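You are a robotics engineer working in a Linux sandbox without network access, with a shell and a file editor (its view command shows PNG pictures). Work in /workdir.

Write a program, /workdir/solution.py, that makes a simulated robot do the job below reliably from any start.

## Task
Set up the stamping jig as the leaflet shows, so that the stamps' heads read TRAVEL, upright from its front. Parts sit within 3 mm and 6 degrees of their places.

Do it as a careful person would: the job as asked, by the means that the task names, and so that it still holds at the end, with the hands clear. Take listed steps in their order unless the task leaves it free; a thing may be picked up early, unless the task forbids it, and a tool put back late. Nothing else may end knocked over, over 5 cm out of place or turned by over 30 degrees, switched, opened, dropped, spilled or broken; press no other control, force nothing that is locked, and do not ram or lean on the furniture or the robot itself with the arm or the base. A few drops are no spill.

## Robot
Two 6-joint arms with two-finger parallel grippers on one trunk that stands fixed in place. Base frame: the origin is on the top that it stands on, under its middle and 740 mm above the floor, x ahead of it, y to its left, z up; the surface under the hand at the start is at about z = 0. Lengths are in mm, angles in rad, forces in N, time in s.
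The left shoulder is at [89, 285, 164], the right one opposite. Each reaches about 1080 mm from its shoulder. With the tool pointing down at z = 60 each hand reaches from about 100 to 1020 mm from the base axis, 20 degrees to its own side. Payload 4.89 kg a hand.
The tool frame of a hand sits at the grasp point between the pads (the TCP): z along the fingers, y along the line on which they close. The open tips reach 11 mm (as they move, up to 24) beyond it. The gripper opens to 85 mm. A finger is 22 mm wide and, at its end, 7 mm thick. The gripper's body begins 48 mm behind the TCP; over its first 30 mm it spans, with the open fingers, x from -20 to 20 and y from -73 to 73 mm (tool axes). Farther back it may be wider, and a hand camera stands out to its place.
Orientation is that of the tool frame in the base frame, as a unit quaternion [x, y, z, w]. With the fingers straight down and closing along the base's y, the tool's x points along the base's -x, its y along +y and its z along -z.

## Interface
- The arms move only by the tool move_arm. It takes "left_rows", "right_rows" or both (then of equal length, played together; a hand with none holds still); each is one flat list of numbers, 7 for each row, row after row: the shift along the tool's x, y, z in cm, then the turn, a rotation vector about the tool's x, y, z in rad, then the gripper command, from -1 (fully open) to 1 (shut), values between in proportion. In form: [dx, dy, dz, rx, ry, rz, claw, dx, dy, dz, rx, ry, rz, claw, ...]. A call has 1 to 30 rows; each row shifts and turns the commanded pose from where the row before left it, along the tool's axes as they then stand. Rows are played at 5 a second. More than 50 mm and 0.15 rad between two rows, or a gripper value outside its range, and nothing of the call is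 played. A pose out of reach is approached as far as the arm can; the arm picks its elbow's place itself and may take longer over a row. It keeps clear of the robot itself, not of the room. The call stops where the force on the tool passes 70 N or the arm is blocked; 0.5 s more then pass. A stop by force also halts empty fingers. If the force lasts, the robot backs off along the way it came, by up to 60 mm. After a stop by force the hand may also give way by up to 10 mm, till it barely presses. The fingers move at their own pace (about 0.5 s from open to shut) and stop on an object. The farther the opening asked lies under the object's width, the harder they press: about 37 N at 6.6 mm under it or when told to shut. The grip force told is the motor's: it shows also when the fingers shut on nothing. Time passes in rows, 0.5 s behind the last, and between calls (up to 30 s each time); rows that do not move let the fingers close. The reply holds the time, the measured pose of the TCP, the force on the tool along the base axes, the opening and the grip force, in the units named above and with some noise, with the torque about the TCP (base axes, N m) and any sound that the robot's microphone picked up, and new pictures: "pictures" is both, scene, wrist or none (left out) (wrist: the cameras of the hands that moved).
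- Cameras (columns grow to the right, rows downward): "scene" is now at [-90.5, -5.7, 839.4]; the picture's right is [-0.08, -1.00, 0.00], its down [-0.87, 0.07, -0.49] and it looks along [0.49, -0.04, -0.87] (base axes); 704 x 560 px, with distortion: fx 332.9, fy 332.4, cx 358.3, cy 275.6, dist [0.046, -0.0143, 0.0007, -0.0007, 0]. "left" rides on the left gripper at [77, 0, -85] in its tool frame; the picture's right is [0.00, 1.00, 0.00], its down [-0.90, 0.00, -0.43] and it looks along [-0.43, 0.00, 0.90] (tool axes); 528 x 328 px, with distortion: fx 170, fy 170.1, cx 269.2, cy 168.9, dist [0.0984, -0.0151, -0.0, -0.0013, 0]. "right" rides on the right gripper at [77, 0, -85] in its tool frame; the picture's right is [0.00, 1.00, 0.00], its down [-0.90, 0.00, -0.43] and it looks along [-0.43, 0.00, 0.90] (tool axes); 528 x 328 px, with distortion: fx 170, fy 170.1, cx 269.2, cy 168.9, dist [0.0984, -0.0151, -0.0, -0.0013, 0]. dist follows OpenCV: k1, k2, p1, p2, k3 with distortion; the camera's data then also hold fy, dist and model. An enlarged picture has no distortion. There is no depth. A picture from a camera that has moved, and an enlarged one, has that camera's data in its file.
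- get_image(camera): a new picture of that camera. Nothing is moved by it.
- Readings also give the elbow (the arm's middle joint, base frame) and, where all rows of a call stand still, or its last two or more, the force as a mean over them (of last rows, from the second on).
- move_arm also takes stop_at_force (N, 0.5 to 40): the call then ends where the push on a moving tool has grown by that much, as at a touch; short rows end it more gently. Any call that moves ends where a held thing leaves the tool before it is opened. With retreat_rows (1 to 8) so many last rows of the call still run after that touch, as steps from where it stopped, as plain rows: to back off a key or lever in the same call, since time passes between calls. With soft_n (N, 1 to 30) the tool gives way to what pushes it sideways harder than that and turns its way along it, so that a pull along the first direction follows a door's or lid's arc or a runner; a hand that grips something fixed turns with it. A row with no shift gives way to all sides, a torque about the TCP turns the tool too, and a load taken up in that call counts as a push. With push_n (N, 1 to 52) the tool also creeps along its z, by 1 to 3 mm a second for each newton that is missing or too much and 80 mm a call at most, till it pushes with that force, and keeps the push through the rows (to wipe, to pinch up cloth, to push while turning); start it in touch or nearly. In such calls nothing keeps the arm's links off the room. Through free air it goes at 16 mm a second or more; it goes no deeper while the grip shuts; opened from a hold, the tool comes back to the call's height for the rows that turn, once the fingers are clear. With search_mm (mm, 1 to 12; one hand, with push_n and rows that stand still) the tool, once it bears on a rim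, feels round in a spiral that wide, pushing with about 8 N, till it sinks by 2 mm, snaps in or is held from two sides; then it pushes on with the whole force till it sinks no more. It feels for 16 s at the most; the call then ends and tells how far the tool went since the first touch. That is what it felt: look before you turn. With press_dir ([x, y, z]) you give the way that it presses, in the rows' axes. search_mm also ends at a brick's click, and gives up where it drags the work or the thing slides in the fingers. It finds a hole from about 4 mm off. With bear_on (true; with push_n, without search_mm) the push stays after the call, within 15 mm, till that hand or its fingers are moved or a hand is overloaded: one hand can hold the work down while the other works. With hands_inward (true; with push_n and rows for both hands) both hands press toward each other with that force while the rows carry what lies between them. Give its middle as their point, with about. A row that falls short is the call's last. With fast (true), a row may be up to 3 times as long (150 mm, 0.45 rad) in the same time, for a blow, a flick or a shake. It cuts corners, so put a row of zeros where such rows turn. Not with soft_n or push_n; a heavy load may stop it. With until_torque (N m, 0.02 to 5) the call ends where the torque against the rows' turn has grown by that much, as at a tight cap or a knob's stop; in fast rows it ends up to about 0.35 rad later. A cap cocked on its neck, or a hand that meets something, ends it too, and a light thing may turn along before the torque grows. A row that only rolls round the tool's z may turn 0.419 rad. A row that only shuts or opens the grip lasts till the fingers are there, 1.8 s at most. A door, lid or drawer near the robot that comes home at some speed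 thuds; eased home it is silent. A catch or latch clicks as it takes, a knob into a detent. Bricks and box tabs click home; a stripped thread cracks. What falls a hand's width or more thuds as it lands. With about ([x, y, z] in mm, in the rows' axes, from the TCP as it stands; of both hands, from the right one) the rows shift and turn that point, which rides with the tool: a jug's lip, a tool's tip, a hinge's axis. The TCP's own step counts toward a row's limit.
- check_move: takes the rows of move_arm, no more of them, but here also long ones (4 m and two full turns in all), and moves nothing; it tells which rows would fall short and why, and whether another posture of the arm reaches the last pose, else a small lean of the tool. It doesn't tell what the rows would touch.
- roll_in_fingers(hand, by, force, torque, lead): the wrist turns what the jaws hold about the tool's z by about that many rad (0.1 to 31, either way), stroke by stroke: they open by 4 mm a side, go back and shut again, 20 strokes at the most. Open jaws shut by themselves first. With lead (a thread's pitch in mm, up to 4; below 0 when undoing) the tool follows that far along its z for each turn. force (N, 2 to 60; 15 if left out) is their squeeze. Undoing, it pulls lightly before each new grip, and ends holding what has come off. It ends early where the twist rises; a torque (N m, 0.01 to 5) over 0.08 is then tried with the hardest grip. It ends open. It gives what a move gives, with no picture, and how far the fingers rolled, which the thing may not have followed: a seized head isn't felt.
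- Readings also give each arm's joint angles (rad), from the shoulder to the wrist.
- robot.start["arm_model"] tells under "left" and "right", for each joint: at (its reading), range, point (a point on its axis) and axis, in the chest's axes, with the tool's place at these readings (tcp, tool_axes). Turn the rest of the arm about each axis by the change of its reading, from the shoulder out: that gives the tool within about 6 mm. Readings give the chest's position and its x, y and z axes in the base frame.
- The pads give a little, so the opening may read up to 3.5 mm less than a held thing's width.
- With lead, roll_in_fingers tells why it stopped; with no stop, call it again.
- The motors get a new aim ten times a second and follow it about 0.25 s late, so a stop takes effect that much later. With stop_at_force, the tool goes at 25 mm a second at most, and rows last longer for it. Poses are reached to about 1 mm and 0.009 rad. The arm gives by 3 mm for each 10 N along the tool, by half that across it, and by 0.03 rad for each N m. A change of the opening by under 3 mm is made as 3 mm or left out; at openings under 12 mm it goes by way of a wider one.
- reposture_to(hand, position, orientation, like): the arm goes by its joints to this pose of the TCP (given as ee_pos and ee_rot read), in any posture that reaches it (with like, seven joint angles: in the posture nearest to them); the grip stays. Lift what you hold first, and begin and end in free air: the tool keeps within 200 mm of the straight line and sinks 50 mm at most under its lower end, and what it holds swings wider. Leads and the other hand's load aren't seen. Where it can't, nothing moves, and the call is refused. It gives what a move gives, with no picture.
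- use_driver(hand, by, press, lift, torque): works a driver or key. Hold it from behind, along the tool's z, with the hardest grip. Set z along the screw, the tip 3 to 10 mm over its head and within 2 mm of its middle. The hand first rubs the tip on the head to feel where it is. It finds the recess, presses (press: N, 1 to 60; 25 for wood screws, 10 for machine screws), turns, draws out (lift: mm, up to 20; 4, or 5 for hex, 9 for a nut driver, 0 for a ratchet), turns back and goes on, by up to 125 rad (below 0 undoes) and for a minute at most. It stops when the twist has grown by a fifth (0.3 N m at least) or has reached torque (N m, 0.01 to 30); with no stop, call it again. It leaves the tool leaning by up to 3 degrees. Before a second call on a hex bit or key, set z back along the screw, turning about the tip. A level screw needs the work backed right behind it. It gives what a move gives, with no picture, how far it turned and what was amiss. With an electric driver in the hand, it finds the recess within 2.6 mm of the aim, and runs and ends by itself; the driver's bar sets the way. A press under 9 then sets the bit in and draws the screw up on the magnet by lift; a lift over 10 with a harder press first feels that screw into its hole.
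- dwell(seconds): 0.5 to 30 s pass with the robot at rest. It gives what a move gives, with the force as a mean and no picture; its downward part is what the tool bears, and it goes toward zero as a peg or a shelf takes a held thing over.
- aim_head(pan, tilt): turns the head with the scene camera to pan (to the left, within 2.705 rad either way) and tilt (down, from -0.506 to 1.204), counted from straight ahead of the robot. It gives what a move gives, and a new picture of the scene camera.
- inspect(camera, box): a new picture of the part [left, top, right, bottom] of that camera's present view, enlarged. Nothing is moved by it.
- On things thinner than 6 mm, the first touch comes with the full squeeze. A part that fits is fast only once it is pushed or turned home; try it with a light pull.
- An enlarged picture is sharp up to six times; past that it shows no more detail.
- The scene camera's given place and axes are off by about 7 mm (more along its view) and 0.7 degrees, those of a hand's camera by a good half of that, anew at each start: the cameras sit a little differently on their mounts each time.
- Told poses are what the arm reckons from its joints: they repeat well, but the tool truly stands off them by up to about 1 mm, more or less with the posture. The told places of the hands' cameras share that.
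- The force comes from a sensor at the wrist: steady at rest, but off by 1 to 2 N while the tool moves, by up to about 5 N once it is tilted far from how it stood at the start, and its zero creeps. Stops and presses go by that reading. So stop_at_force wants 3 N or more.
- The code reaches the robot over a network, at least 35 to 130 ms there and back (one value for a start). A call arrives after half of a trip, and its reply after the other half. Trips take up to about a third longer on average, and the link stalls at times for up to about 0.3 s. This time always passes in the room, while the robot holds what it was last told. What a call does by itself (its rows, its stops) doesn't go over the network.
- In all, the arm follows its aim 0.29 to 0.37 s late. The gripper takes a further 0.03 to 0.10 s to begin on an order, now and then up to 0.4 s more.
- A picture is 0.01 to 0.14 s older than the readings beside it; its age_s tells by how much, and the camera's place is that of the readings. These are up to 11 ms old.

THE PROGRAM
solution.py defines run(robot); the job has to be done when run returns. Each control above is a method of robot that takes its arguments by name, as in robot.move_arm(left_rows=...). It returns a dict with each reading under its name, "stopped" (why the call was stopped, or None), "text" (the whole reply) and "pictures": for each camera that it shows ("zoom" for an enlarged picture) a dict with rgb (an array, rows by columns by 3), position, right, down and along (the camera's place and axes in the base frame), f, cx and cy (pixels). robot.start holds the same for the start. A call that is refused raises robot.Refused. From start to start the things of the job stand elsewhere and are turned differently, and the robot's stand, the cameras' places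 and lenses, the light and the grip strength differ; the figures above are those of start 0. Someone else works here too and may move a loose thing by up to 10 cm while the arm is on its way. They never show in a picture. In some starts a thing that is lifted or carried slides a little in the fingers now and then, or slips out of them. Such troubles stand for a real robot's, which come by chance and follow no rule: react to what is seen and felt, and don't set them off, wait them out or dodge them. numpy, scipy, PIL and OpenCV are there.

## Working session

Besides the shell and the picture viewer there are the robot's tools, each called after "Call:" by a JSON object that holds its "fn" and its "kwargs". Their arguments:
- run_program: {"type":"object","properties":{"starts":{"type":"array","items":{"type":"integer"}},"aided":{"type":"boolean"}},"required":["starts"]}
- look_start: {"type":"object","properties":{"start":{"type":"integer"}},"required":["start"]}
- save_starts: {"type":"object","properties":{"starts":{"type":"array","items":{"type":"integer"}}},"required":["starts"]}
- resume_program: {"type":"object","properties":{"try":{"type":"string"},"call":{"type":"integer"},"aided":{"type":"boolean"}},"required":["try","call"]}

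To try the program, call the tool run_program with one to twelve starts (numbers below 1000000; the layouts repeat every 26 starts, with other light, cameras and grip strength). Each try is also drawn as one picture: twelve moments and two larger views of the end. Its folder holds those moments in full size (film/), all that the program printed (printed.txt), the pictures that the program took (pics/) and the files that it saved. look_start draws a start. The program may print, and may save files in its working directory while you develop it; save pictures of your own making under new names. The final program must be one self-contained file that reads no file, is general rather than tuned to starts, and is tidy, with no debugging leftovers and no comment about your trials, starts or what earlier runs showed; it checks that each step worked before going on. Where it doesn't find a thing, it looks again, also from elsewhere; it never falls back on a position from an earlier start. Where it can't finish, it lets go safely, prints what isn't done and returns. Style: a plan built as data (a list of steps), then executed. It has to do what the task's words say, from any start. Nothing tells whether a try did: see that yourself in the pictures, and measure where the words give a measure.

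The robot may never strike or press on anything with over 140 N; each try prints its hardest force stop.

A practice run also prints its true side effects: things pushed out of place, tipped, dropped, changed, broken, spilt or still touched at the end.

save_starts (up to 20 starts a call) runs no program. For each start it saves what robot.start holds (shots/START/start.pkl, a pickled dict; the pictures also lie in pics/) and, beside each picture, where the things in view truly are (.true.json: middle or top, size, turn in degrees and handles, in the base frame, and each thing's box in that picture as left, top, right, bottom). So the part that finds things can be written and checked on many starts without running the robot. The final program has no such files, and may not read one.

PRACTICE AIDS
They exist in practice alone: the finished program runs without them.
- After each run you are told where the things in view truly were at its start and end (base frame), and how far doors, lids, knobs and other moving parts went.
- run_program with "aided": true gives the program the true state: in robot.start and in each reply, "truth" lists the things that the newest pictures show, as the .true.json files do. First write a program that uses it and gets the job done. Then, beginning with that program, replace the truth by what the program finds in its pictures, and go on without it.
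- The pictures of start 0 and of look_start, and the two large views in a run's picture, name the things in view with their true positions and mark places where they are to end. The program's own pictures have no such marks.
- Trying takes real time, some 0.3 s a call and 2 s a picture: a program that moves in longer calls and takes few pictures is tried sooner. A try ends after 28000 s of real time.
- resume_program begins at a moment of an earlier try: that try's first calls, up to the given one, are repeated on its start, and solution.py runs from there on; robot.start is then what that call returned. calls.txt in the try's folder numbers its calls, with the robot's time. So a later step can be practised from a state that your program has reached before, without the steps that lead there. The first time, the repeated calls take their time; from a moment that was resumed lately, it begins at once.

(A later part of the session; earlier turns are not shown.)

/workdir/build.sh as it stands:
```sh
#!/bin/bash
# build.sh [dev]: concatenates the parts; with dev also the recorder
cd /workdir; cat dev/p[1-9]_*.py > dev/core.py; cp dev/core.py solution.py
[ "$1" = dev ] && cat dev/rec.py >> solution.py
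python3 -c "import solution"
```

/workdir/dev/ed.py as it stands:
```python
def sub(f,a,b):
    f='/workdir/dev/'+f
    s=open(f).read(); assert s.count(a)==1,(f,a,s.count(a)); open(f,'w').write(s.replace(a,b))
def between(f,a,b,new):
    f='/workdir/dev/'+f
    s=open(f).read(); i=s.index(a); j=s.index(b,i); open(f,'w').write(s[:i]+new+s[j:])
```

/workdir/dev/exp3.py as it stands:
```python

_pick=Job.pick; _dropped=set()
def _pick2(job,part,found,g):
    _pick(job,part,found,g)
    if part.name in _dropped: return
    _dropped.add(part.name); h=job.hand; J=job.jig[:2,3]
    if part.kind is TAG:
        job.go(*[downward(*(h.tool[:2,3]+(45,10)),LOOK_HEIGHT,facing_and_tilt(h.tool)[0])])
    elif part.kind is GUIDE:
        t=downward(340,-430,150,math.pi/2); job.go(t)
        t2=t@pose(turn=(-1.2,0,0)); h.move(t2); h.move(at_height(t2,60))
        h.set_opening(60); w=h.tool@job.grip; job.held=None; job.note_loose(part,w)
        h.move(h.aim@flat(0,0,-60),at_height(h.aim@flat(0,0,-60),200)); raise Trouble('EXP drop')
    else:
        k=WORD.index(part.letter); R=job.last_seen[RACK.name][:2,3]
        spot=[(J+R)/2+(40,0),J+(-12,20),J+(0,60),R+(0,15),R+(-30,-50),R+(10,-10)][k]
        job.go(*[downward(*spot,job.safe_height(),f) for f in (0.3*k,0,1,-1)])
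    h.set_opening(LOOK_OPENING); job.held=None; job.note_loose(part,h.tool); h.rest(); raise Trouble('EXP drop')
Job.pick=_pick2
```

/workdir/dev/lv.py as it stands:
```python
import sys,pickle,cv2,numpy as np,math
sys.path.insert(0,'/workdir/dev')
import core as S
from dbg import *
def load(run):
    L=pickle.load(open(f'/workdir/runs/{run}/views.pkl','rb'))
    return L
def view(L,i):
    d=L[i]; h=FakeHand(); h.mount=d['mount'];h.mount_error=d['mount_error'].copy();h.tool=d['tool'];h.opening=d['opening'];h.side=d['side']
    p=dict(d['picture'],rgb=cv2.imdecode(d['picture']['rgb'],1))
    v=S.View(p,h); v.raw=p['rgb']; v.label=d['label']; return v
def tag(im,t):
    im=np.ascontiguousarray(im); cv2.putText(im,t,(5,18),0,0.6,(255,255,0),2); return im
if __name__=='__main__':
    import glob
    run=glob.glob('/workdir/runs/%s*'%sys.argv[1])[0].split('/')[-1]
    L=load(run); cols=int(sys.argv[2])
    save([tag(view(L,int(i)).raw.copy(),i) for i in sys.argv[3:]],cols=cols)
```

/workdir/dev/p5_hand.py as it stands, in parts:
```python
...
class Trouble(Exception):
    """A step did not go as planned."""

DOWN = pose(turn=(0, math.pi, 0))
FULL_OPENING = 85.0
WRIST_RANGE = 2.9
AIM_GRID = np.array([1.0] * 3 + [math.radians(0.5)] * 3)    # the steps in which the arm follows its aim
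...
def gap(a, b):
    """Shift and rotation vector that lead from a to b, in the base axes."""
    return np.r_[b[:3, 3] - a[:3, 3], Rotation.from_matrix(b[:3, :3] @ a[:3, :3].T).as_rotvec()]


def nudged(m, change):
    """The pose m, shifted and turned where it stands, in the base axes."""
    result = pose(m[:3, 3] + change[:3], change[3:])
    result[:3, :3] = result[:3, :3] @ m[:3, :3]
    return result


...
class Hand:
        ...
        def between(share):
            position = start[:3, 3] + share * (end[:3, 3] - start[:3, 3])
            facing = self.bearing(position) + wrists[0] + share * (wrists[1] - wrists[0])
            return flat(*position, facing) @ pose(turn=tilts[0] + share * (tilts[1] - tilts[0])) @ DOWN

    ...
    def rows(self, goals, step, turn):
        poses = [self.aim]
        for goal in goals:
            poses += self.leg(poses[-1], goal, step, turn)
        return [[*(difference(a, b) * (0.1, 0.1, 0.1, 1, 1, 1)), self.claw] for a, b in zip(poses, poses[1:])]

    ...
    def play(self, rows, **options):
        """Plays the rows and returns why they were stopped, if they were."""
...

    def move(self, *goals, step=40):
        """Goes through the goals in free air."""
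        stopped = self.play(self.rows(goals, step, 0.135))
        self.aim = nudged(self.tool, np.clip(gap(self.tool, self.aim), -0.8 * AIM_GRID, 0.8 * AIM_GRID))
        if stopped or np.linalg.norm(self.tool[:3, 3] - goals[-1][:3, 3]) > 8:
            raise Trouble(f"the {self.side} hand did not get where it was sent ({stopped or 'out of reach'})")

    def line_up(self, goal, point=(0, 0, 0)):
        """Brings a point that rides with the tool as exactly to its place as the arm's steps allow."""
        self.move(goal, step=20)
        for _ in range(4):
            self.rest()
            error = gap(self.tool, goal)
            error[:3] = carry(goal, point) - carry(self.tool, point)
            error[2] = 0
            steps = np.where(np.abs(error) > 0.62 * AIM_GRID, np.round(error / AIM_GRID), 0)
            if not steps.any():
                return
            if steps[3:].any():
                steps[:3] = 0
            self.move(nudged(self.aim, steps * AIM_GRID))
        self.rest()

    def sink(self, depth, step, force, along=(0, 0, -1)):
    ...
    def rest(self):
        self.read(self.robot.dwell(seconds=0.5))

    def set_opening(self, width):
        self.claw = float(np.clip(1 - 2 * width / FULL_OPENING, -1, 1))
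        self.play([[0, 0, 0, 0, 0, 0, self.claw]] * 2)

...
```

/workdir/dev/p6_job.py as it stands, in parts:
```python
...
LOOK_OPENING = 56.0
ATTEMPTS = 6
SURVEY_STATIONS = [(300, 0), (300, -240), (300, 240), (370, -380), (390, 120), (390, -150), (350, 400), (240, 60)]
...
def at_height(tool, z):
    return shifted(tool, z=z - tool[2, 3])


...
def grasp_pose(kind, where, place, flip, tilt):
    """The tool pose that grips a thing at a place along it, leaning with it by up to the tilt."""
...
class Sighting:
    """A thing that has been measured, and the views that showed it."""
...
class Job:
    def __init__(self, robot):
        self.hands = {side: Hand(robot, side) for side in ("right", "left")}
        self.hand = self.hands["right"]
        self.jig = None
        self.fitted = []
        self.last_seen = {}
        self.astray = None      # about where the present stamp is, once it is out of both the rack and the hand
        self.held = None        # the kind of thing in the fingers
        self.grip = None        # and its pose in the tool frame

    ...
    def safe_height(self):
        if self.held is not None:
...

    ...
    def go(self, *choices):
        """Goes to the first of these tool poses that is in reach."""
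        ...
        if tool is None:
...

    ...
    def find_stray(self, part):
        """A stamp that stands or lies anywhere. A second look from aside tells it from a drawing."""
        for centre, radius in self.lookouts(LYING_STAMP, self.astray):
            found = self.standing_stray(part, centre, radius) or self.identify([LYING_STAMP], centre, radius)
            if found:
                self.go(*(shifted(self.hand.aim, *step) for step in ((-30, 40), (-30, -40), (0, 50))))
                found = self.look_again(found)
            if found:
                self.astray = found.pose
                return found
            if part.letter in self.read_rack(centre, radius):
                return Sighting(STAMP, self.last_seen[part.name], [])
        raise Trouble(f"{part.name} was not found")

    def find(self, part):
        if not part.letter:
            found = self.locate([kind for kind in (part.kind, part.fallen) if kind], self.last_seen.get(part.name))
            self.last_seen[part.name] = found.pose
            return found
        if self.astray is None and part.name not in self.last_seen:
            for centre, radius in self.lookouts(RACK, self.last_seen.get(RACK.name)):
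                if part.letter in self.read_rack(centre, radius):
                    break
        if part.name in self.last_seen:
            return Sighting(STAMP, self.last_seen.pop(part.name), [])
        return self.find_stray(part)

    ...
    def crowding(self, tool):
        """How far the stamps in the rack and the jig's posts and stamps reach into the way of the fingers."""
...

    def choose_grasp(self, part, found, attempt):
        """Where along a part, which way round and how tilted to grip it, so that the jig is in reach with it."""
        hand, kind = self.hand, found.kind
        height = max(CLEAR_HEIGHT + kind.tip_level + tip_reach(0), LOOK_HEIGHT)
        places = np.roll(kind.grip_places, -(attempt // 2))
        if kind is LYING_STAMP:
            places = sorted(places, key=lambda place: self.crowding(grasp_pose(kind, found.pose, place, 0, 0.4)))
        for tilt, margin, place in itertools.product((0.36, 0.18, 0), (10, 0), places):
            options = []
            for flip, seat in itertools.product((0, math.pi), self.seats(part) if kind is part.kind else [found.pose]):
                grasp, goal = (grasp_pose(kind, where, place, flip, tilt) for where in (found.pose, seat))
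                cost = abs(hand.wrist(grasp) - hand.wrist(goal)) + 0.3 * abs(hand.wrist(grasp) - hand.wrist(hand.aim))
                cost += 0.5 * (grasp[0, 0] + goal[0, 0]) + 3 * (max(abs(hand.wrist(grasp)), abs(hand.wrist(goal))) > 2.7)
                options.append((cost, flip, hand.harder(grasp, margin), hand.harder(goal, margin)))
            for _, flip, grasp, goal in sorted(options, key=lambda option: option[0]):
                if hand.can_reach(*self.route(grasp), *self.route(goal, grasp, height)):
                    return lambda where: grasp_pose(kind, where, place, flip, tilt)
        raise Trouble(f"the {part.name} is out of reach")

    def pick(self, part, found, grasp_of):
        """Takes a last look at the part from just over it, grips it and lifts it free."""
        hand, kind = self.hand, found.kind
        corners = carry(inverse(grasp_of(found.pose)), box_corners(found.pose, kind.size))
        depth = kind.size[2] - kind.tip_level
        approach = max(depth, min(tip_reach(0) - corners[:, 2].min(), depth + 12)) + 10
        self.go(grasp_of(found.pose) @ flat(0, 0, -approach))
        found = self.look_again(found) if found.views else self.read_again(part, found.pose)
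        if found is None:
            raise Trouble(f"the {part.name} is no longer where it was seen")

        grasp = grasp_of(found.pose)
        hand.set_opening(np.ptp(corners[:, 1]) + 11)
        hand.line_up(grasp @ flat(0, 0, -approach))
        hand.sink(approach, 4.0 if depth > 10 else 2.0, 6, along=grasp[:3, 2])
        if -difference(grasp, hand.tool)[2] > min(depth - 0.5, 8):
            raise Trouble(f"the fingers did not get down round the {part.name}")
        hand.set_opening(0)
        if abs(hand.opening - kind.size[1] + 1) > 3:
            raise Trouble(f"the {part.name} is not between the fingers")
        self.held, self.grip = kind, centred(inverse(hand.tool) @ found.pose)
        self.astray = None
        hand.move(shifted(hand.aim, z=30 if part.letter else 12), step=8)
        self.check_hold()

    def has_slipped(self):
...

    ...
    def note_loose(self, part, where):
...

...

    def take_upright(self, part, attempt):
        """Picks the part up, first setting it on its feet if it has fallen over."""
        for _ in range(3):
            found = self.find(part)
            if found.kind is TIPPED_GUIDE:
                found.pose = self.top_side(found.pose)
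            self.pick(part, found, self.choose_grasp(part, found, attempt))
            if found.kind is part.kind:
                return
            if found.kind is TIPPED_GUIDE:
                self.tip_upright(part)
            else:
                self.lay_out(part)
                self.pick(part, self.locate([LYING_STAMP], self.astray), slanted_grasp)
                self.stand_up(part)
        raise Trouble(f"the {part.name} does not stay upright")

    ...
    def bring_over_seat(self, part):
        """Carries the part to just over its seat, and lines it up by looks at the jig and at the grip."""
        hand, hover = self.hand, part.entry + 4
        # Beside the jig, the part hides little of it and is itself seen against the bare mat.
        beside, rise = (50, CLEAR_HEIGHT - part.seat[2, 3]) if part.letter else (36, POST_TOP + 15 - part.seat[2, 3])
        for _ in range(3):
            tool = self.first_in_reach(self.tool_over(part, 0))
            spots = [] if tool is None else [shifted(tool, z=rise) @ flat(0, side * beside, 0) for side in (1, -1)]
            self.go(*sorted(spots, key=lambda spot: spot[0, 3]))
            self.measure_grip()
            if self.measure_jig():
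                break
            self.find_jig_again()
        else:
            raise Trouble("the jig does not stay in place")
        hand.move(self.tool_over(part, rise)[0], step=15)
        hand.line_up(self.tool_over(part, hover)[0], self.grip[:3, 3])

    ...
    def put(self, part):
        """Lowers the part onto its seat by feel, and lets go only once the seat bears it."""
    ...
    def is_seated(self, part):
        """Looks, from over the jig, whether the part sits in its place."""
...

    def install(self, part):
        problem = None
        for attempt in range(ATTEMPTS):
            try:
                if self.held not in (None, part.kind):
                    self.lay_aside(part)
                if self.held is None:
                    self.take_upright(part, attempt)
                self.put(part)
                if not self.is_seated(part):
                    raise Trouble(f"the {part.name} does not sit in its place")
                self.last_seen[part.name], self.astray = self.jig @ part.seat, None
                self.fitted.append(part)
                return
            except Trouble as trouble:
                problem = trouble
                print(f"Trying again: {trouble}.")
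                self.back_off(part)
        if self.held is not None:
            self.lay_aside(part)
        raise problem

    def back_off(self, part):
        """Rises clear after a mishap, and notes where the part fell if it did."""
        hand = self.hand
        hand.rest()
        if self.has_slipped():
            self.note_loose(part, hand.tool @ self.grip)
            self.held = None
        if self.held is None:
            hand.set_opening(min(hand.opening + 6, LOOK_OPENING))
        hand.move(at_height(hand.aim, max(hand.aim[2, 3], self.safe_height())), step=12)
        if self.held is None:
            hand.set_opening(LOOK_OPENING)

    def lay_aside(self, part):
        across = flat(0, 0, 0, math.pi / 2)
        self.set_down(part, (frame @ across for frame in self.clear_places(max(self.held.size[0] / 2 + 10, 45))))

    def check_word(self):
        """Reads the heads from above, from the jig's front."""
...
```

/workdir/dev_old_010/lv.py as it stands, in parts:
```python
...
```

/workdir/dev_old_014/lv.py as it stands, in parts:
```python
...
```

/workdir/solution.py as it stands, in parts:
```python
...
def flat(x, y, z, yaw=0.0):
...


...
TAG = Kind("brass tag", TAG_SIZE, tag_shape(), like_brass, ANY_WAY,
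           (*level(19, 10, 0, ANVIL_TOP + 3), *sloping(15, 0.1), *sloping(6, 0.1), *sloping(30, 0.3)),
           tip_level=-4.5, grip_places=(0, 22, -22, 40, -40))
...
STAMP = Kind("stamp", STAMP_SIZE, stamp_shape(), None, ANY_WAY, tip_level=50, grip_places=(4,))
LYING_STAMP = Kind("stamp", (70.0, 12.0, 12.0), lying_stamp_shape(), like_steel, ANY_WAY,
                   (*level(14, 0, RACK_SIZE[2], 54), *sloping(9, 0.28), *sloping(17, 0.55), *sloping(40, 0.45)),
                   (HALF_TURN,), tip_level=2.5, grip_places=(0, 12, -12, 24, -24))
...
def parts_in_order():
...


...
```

```bash
cd /workdir && grep -E "locate|look_again|sink|STOPPED|set_open|line_up|SOUND" runs/018_start2/trace.txt | grep -v " > " | tr -s ' ' | cut -c1-150 | sed -n 4,26p; python3 dev/lv.py 018_start2 3 27 32 35 37 42 41
```

```text
 56.4 locate -> brass tag20.0[222.8 -210.9 18.8 | 82.0 0.2 -1.2](v28, v29) 
 59.9 look_again -> brass tag20.0[222.7 -211.2 18.9 | 82.0 0.2 -1.9](v28, v29, v30, v31) 
 61.5 set_opening (31.04) -> None 31.1
 63.5 line_up () -> None [ 0.2 -0.3 0.9 0.9 1. 1.5]
 66.0 sink (17.38, 2.00, 6) -> False [222.4 -210.7 37.6 | 81.9 0.0 -0.1] F=[-0.1 -0.2 0.2]
 67.5 set_opening (0) -> None 19.9
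 73.2 SOUND heard: thud
 73.2 set_opening (56.00) -> None 56.3
 76.5 set_opening (56.00) -> None 56.3
 78.5 set_opening (56.00) -> None 56.3
 81.0 locate -> brass tag20.0[268.6 -202.0 5.4 | 83.4 -5.6 0.8](v33, v34) 
 84.8 look_again -> brass tag20.0[267.8 -200.8 9.4 | 82.5 -0.2 0.6](v33, v34, v35, v36) 
 86.9 set_opening (31.00) -> None 33.9
 97.0 line_up () -> None [ 0.4 -0.5 3.8 6.8 -3.5 -0.9]
 98.7 STOPPED stopped in row 5 (right hand): the force on the tool changed by as much as was asked; the commanded pose now lies on the row's line, as 
 98.7 sink (16.90, 2.00, 6) -> True [267.9 -201.3 37.4 | 82.7 0.5 0.2] F=[-0.7 -1.8 3. ]
 102.2 set_opening (40.40) -> None 43.1
 106.0 set_opening (56.00) -> None 56.3
 108.5 locate -> brass tag20.0[249.8 -198.3 7.2 | 82.2 -1.6 -0.2](v38, v39) 
 112.3 look_again -> brass tag20.0[249.4 -198.5 9.4 | 82.2 -0.4 0.6](v38, v39, v40, v41) 
 113.9 set_opening (31.02) -> None 31.9
 121.9 line_up () -> None [-0.4 -0. -5.9 -2.8 4.3 0.9]
 123.1 STOPPED stopped in row 3 (right hand): the force on the tool changed by as much as was asked; the commanded pose now lies on the row's line, as
```

View /tmp/a.png

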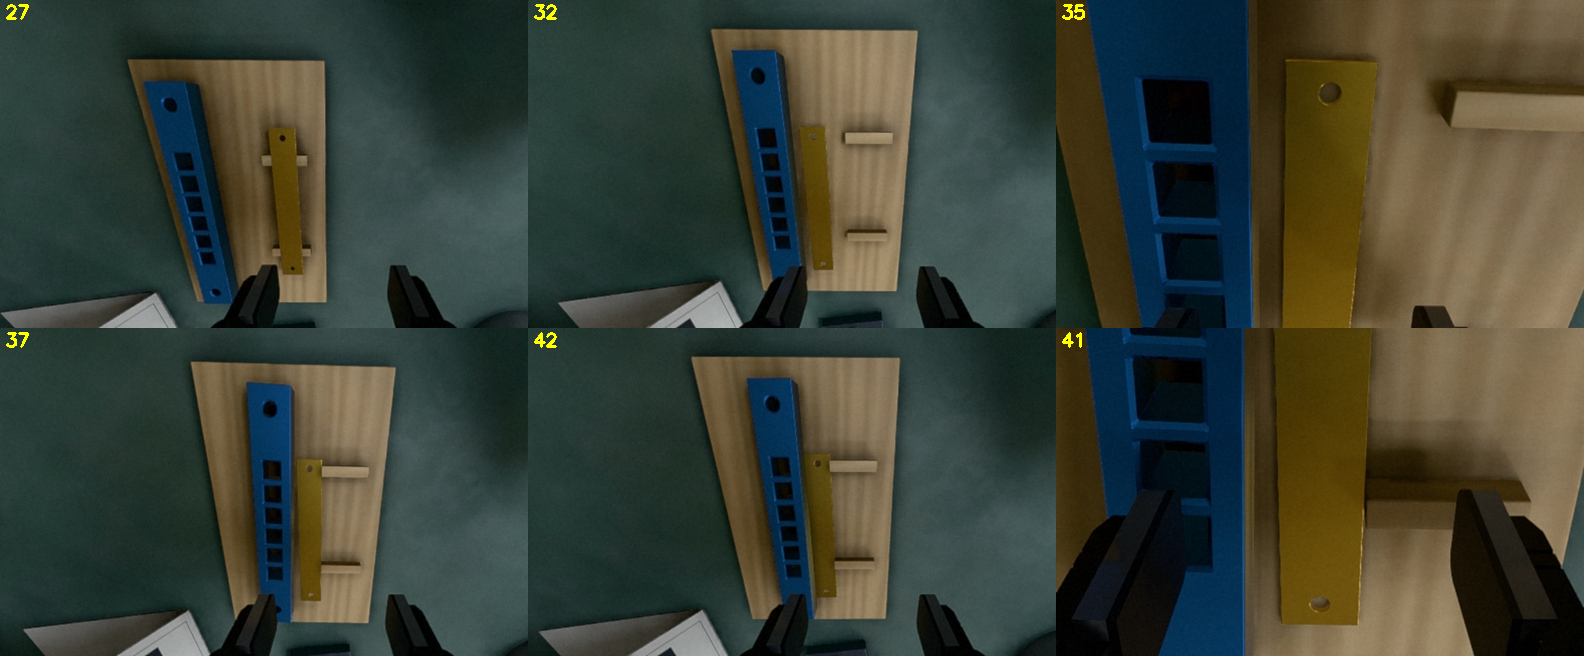

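```bash
cd /workdir/dev && python3 - <<'E'
from ed import *
f='p5_hand.py'
sub(f,'''

DOWN = pose''','''

class Blocked(Trouble):
    """Something stands in the way of the fingers."""


DOWN = pose''')
between(f,'    def move(self','    def line_up','''    def move(self, *goals, step=40, **options):
        """Goes through the goals in free air."""
        stopped = self.play(self.rows(goals, step, 0.135), **options)
        self.aim = nudged(self.tool, np.clip(gap(self.tool, self.aim), -0.8 * AIM_GRID, 0.8 * AIM_GRID))
        if stopped or np.linalg.norm(self.tool[:3, 3] - goals[-1][:3, 3]) > 8:
            reason = stopped.split(";")[0] if stopped else "out of reach"
            raise (Blocked if "force" in reason else Trouble)(f"the {self.side} hand did not get there ({reason})")

    def creep(self, goal):
        """Goes to a goal down among the things, stopping at any touch."""
        self.move(goal, step=5, stop_at_force=7)
        self.rest()

''')
sub(f,'''        self.move(goal, step=20)
        for _ in range(4):
            self.rest()
''','''        self.creep(goal)
        for _ in range(4):
''')
sub(f,'''            self.move(nudged(self.aim, steps * AIM_GRID))
        self.rest()
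''','''            self.move(nudged(self.aim, steps * AIM_GRID))
            self.rest()
''')
f='p6_job.py'
sub(f,'''        self.go(grasp_of(found.pose) @ flat(0, 0, -approach))
''','''        over = grasp_of(found.pose) @ flat(0, 0, -approach)
        self.go(at_height(over, max(over[2, 3], self.safe_height())))
        hand.set_opening(np.ptp(corners[:, 1]) + 11)
        hand.creep(over)
''')
sub(f,'''        grasp = grasp_of(found.pose)
        hand.set_opening(np.ptp(corners[:, 1]) + 11)
''','''        grasp = grasp_of(found.pose)
''')
sub(f,'raise Trouble(f"the fingers did not get down','raise Blocked(f"the fingers did not get down')
sub(f,"def choose_grasp(self, part, found, attempt):","def choose_grasp(self, part, found):")
sub(f,'''        places = np.roll(kind.grip_places, -(attempt // 2))
        if kind is LYING_STAMP:
            places = sorted(places, key=lambda place: self.crowding(grasp_pose(kind, found.pose, place, 0, 0.4)))
        for tilt, margin, place in itertools.product((0.36, 0.18, 0), (10, 0), places):''','''        places = sorted(kind.grip_places, key=lambda place: self.crowding(grasp_pose(kind, found.pose, place, 0, 0.36)))
        for tilt, margin, place in itertools.product((0.36, 0.18, 0), (10, 0), np.roll(places, -self.blocks)):''')
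sub(f,"def take_upright(self, part, attempt):","def take_upright(self, part):")
sub(f,"self.choose_grasp(part, found, attempt))","self.choose_grasp(part, found))")
sub(f,"        self.held = None        # the kind","        self.blocks = 0         # how often something was in the way of the fingers for the present part\n        self.held = None        # the kind")
sub(f,"POST_TOP + 15 - part.seat[2, 3])","POST_TOP + 22 - part.seat[2, 3])")
sub(f,'''                return Sighting(STAMP, self.last_seen[part.name], [])
        raise''','''                return Sighting(STAMP, self.last_seen.pop(part.name), [])
        raise''')
between(f,'    def install','    def lay_aside','''    def install(self, part):
        problem, self.blocks = None, 0
        for _ in range(ATTEMPTS):
            try:
                if self.held not in (None, part.kind):
                    self.lay_aside(part)
                if self.held is None:
                    self.take_upright(part)
                self.put(part)
                if not self.is_seated(part):
                    raise Trouble(f"the {part.name} does not sit in its place")
                self.last_seen[part.name], self.astray = self.jig @ part.seat, None
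                self.fitted.append(part)
                return
            except Trouble as trouble:
                problem = trouble
                print(f"Trying again: {trouble}.")
                self.back_off(part)
                if isinstance(trouble, Blocked) and self.held is None:
                    self.make_room(part)
        if self.held is not None:
            self.lay_aside(part)
        raise problem

    def make_room(self, part):
        """The next grip goes to another place on the part. A guide that lies close by the tag is laid aside."""
        self.blocks += 1
        if part.kind is TAG and self.blocks == 2:
            guide = parts_in_order()[1]
            try:
                self.take_upright(guide)
                self.lay_aside(guide)
            except Trouble:
                self.back_off(guide)

    def back_off(self, part):
        """Rises clear after a mishap, and notes where the part fell if it did."""
        hand = self.hand
        hand.rest()
        if self.has_slipped():
            self.note_loose(part, hand.tool @ self.grip)
            self.held = None
        elif self.held is None and hand.claw > 0.99:
            hand.set_opening(hand.opening + 6)
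        hand.move(at_height(hand.aim, max(hand.aim[2, 3], self.safe_height())), step=12)
        if self.held is None:
            hand.set_opening(LOOK_OPENING)

''')
sub(f,"ATTEMPTS = 6","ATTEMPTS = 8")
E
cd /workdir && ./build.sh dev && cat dev/exp3.py >> solution.py && python3 -c "import solution"; echo ok
```

```text
ok
```

Call:
{"fn": "run_program", "kwargs": {"starts": [2,6]}}

```text
start 2: the program ran to its end; ended at 318 s after 287 calls; force stops 0; side effects: none; picture: runs/019_start2/film.png
truly, at the start (base frame, mm): stamping jig middle [260.0, 30.0, 31.0], turned -90.0 degrees; long brass tag middle [223.0, -211.0, 20.0], turned -98.0 degrees; stamp guide middle [297.0, -222.0, 20.0], turned -98.0 degrees; letter e stamp middle [230.0, 307.0, 39.0], turned -90.0 degrees; letter a stamp middle [230.0, 231.0, 39.0], turned 0.0 degrees; letter l stamp middle [290.0, 307.0, 39.0], turned -90.0 degrees; letter r stamp middle [290.0, 269.0, 39.0], turned -180.0 degrees; letter v stamp middle [290.0, 231.0, 39.0], turned -90.0 degrees; letter t stamp middle [290.0, 193.0, 39.0], turned -90.0 degrees; stamping jig leaflet middle [481.0, 80.0, 133.0], turned -89.0 degrees; copper wire spool middle [575.0, 625.0, 24.0], turned 90.0 degrees; brass wire spool middle [560.0, 710.0, 24.0], turned 90.0 degrees; jig parts board middle [261.0, -217.0, 10.0], turned -98.0 degrees; letter f stamp middle [230.0, 193.0, 39.0], turned -90.0 degrees; stamp rack middle [260.0, 250.0, 14.0], turned -90.0 degrees; letter k stamp middle [230.0, 269.0, 39.0], turned -90.0 degrees
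truly, at the end (base frame, mm): stamping jig middle [260.0, 30.0, 31.0], turned -90.0 degrees; long brass tag middle [283.0, -202.0, 11.0], turned -97.0 degrees; stamp guide middle [320.0, -402.0, 10.0], turned -101.0 degrees; letter e stamp middle [230.0, 307.0, 39.0], turned -90.0 degrees; letter a stamp middle [230.0, 231.0, 39.0], turned 0.0 degrees; letter l stamp middle [290.0, 307.0, 39.0], turned -90.0 degrees; letter r stamp middle [290.0, 269.0, 39.0], turned -180.0 degrees; letter v stamp middle [290.0, 231.0, 39.0], turned -90.0 degrees; letter t stamp middle [290.0, 193.0, 39.0], turned -90.0 degrees; jig parts board middle [266.0, -216.0, 10.0], turned -98.0 degrees; stamping jig leaflet middle [481.0, 80.0, 133.0], turned -89.0 degrees; stamping block middle [550.0, -470.0, 15.0], turned -82.0 degrees; letter f stamp middle [230.0, 193.0, 39.0], turned -90.0 degrees
Trying again: EXP drop.
Trying again: the right hand did not get there (stopped in row 19 (right hand): the force on the tool changed by as much as was asked).
Trying again: the right hand did not get there (stopped in row 20 (right hand): the force on the tool changed by as much as was asked).
Trying again: the brass tag is not between the fingers.
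Trying again: the brass tag is not between the fingers.
Trying again: the brass tag is not between the fingers.
Trying again: the brass tag is not between the fingers.
Trying again: the brass tag is not between the fingers.
Stopped: the brass tag is not between the fingers.
Not done: put the brass tag in place; put the stamp guide in place; put the stamp T in place; put the stamp R in place; put the stamp A in place; put the stamp V in place; put the stamp E in place; put the stamp L in place; check that the heads read TRAVEL; take the hands clear.

start 6: the program ran to its end; ended at 307 s after 271 calls; force stops 1, the hardest at 70 N; side effects: none; picture: runs/019_start6/film.png
truly, at the start (base frame, mm): stamping jig middle [310.0, 80.0, 31.0], turned -90.0 degrees; long brass tag middle [280.0, -142.0, 20.0], turned -89.0 degrees; stamp guide middle [343.0, -225.0, 20.0], turned 75.0 degrees; letter e stamp middle [280.0, 357.0, 39.0], turned -90.0 degrees; letter a stamp middle [280.0, 281.0, 39.0], turned 0.0 degrees; letter l stamp middle [340.0, 357.0, 39.0], turned -90.0 degrees; letter r stamp middle [340.0, 319.0, 39.0], turned -180.0 degrees; letter v stamp middle [340.0, 281.0, 39.0], turned -90.0 degrees; letter t stamp middle [340.0, 243.0, 39.0], turned -90.0 degrees; stamping jig leaflet middle [565.0, 99.0, 133.0], turned -91.0 degrees; jig parts board middle [318.0, -142.0, 10.0], turned -89.0 degrees; copper wire spool middle [625.0, 675.0, 24.0], turned 90.0 degrees; letter f stamp middle [280.0, 243.0, 39.0], turned -90.0 degrees; letter k stamp middle [280.0, 319.0, 39.0], turned -90.0 degrees; stamp rack middle [310.0, 300.0, 14.0], turned -90.0 degrees; duster middle [268.0, 599.0, 23.0], its own corners [[304.0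, 623.0, 1.0], [247.0, 682.0, 1.0], [290.0, 688.0, 28.0], [219.0, 519.0, 1.0]], 18% lying open
truly, at the end (base frame, mm): stamping jig middle [310.0, 80.0, 31.0], turned -90.0 degrees; long brass tag middle [321.0, -132.0, 11.0], turned -89.0 degrees; stamp guide middle [306.0, -405.0, 10.0], turned 96.0 degrees; letter e stamp middle [280.0, 357.0, 39.0], turned -90.0 degrees; letter a stamp middle [280.0, 281.0, 39.0], turned 0.0 degrees; letter l stamp middle [340.0, 357.0, 39.0], turned -90.0 degrees; letter r stamp middle [340.0, 319.0, 39.0], turned -180.0 degrees; letter v stamp middle [340.0, 281.0, 39.0], turned -90.0 degrees; letter t stamp middle [340.0, 243.0, 39.0], turned -90.0 degrees; jig parts board middle [318.0, -141.0, 10.0], turned -89.0 degrees; stamping jig leaflet middle [565.0, 99.0, 133.0], turned -91.0 degrees; stamping block middle [600.0, -420.0, 15.0], turned -82.0 degrees; letter f stamp middle [280.0, 243.0, 39.0], turned -90.0 degrees
Trying again: EXP drop.
Trying again: the right hand did not get there (stopped in row 20 (right hand): the force on the tool changed by as much as was asked).
Trying again: the fingers did not get down round the brass tag.
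Trying again: the brass tag is not between the fingers.
Trying again: the brass tag is not between the fingers.
Trying again: the brass tag is not between the fingers.
Trying again: the brass tag is not between the fingers.
Trying again: the brass tag is not between the fingers.
Stopped: the brass tag is not between the fingers.
Not done: put the brass tag in place; put the stamp guide in place; put the stamp T in place; put the stamp R in place; put the stamp A in place; put the stamp V in place; put the stamp E in place; put the stamp L in place; check that the heads read TRAVEL; take the hands clear.
```

```bash
cd /workdir && ls && wc -l dev/p*.py && cat dev/p5_hand.py && cat dev/exp3.py
```

```text
build.sh
dev
dev_old_010
dev_old_014
mont.py
pics
runs
shots
solution.py
start0
  142 dev/p1_geometry.py
  211 dev/p2_things.py
  165 dev/p3_fit.py
  204 dev/p4_find.py
  185 dev/p5_hand.py
  651 dev/p6_job.py
 1558 total


# ---------------------------------------------------------------- hands

class Trouble(Exception):
    """A step did not go as planned."""


class Blocked(Trouble):
    """Something stands in the way of the fingers."""


DOWN = pose(turn=(0, math.pi, 0))
FULL_OPENING = 85.0
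WRIST_RANGE = 2.9
AIM_GRID = np.array([1.0] * 3 + [math.radians(0.5)] * 3)    # the steps in which the arm follows its aim


def downward(x, y, z, facing):
    """The tool pointing down, its camera behind it and looking towards the heading `facing`."""
    return flat(x, y, z, facing) @ DOWN


def gap(a, b):
    """Shift and rotation vector that lead from a to b, in the base axes."""
    return np.r_[b[:3, 3] - a[:3, 3], Rotation.from_matrix(b[:3, :3] @ a[:3, :3].T).as_rotvec()]


def nudged(m, change):
    """The pose m, shifted and turned where it stands, in the base axes."""
    result = pose(m[:3, 3] + change[:3], change[3:])
    result[:3, :3] = result[:3, :3] @ m[:3, :3]
    return result


def facing_and_tilt(tool):
    turn = Rotation.from_matrix((tool @ DOWN)[:3, :3])
    _, _, z, w = turn.as_quat()
    facing = wrap(2 * math.atan2(z, w))
    return facing, (Rotation.from_rotvec((0, 0, -facing)) * turn).as_rotvec()


class Hand:
    """One arm with its gripper and its camera."""

    def __init__(self, robot, side):
        self.robot, self.side = robot, side
        self.outward = 1 if side == "left" else -1
        model = robot.start["arm_model"][side]
        self.foot = np.array(model["point"][0][:2])
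        self.sidestep = abs(np.subtract(model["tcp"], model["point"][0]) @ model["axis"][1])
        self.claw = -1.0
        self.offset = np.zeros(6)   # from the tool's told pose to the one that goes with its camera's told pose
        self.read(robot.start)
        self.aim = self.tool
        self.lens = robot.start["pictures"][side]
        self.mount = inverse(self.tool) @ camera_pose(self.lens)
        self.mount_error = np.eye(4)
        self.calibrated = False

    def read(self, reply):
        told = pose(reply[self.side + "_ee_pos"], Rotation.from_quat(reply[self.side + "_ee_rot"]).as_rotvec())
        self.tool = nudged(told, self.offset)
        self.opening = reply[self.side + "_grip_width"]
        self.force = np.array(reply[self.side + "_contact_force"])
        return reply

    def distance(self, position):
        return float(np.linalg.norm(np.asarray(position)[:2] - self.foot))

    def bearing(self, position):
        """The heading of the arm when its tool points down at this position."""
        dx, dy = np.asarray(position)[:2] - self.foot
        return math.atan2(dy, dx) + self.outward * math.asin(min(1.0, self.sidestep / math.hypot(dx, dy)))

    def harder(self, tool, margin):
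        """A tool pose moved by the margin towards the nearer edge of the arm's reach."""
        outwards = unit(tool[:2, 3] - self.foot) * (1 if self.distance(tool[:3, 3]) > 500 else -1)
        return shifted(tool, *(margin * outwards), -margin / 2)

    def wrist(self, tool):
        return wrap(facing_and_tilt(tool)[0] - self.bearing(tool[:3, 3]))

    def leg(self, start, end, step, turn):
        """Poses along a straight line, turning the way that keeps the wrist inside its range."""
        wrists = self.wrist(start), self.wrist(end)
        tilts = facing_and_tilt(start)[1], facing_and_tilt(end)[1]

        def between(share):
            position = start[:3, 3] + share * (end[:3, 3] - start[:3, 3])
            facing = self.bearing(position) + wrists[0] + share * (wrists[1] - wrists[0])
            return flat(*position, facing) @ pose(turn=tilts[0] + share * (tilts[1] - tilts[0])) @ DOWN

        trial = [between(k / 8) for k in range(9)]
        steps = np.array([difference(a, b) for a, b in zip(trial, trial[1:])])
        count = math.ceil(8 * max(np.linalg.norm(steps[:, :3], axis=1).max() / step,
                                  np.linalg.norm(steps[:, 3:], axis=1).max() / turn, 0.01))
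        return [between((k + 1) / count) for k in range(count)]

    def rows(self, goals, step, turn):
        poses = [self.aim]
        for goal in goals:
            poses += self.leg(poses[-1], goal, step, turn)
        return [[*(difference(a, b) * (0.1, 0.1, 0.1, 1, 1, 1)), self.claw] for a, b in zip(poses, poses[1:])]

    def as_argument(self, rows):
        return {self.side + "_rows": [float(value) for row in rows for value in row]}

    def play(self, rows, **options):
        """Plays the rows and returns why they were stopped, if they were."""
        for first in range(0, len(rows), 30):
            batch = rows[first:first + 30]
            reply = self.read(self.robot.move_arm(**self.as_argument(batch), **options))
            if reply["stopped"]:
                self.aim = self.tool
                return reply["stopped"]
            for row in batch:
                self.aim = self.aim @ pose(np.multiply(row[:3], 10), row[3:6])
        return None

    def can_reach(self, *goals):
        if any(abs(self.wrist(goal)) > WRIST_RANGE or self.distance(goal[:3, 3]) < self.sidestep for goal in goals):
            return False
        rows = self.rows(goals, 300, 0.9)
        return len(rows) <= 30 and "short" not in self.robot.check_move(**self.as_argument(rows))["text"]

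    def move(self, *goals, step=40, **options):
        """Goes through the goals in free air."""
        stopped = self.play(self.rows(goals, step, 0.135), **options)
        self.aim = nudged(self.tool, np.clip(gap(self.tool, self.aim), -0.8 * AIM_GRID, 0.8 * AIM_GRID))
        if stopped or np.linalg.norm(self.tool[:3, 3] - goals[-1][:3, 3]) > 8:
            reason = stopped.split(";")[0] if stopped else "out of reach"
            raise (Blocked if "force" in reason else Trouble)(f"the {self.side} hand did not get there ({reason})")

    def creep(self, goal):
        """Goes to a goal down among the things, stopping at any touch."""
        self.move(goal, step=5, stop_at_force=7)
        self.rest()

    def line_up(self, goal, point=(0, 0, 0)):
        """Brings a point that rides with the tool as exactly to its place as the arm's steps allow."""
        self.creep(goal)
        for _ in range(4):
            error = gap(self.tool, goal)
            error[:3] = carry(goal, point) - carry(self.tool, point)
            error[2] = 0
            steps = np.where(np.abs(error) > 0.62 * AIM_GRID, np.round(error / AIM_GRID), 0)
            if not steps.any():
                return
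            if steps[3:].any():
                steps[:3] = 0
            self.move(nudged(self.aim, steps * AIM_GRID))
            self.rest()

    def sink(self, depth, step, force, along=(0, 0, -1)):
        """Goes down by the depth, or until it touches. Tells whether it touched."""
        goal = shifted(self.aim, *(depth * np.array(along)))
        return depth > 0.2 and bool(self.play(self.rows([goal], step, 0.1), stop_at_force=force))

    def rest(self):
        self.read(self.robot.dwell(seconds=0.5))

    def set_opening(self, width):
        self.claw = float(np.clip(1 - 2 * width / FULL_OPENING, -1, 1))
        self.play([[0, 0, 0, 0, 0, 0, self.claw]] * 2)

    def look(self, points, margin=3):
        """An enlarged picture of the points from where the hand stands, or None if they are out of view."""
        local = carry(inverse(self.tool @ self.mount @ self.mount_error), points)
        local = local[local[:, 2] > 10]
        if not len(local):
            return None
        lens = self.lens
        matrix = np.array([[lens["f"], 0, lens["cx"]], [0, lens.get("fy", lens["f"]), lens["cy"]], [0, 0, 1]])
        rays = np.c_[np.clip(local[:, :2] / local[:, 2:], -1.5, 1.5), np.ones(len(local))]
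        pixels = cv2.projectPoints(rays, np.zeros(3), np.zeros(3), matrix, np.array(lens.get("dist", [0.0] * 5)))[0][:, 0]
        size = np.array(lens["rgb"].shape[1::-1])
        low, high = np.clip(pixels.min(0) - margin, 0, size), np.clip(pixels.max(0) + margin, 0, size)
        if (high - low).min() < 5:
            return None
        reply = self.robot.inspect(camera=self.side, box=[int(round(value)) for value in (*low, *high)])
        view = View(reply["pictures"]["zoom"], self)
        change = gap(self.tool, view.tool)
        self.offset, self.tool, self.aim = self.offset + change, view.tool, nudged(self.aim, change)
        return view

_pick=Job.pick; _dropped=set()
def _pick2(job,part,found,g):
    _pick(job,part,found,g)
    if part.name in _dropped: return
    _dropped.add(part.name); h=job.hand; J=job.jig[:2,3]
    if part.kind is TAG:
        job.go(*[downward(*(h.tool[:2,3]+(45,10)),LOOK_HEIGHT,facing_and_tilt(h.tool)[0])])
    elif part.kind is GUIDE:
        t=downward(340,-430,150,math.pi/2); job.go(t)
        t2=t@pose(turn=(-1.2,0,0)); h.move(t2); h.move(at_height(t2,60))
        h.set_opening(60); w=h.tool@job.grip; job.held=None; job.note_loose(part,w)
        h.move(h.aim@flat(0,0,-60),at_height(h.aim@flat(0,0,-60),200)); raise Trouble('EXP drop')
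    else:
        k=WORD.index(part.letter); R=job.last_seen[RACK.name][:2,3]
        spot=[(J+R)/2+(40,0),J+(-12,20),J+(0,60),R+(0,15),R+(-30,-50),R+(10,-10)][k]
        job.go(*[downward(*spot,job.safe_height(),f) for f in (0.3*k,0,1,-1)])
    h.set_opening(LOOK_OPENING); job.held=None; job.note_loose(part,h.tool); h.rest(); raise Trouble('EXP drop')
Job.pick=_pick2
```

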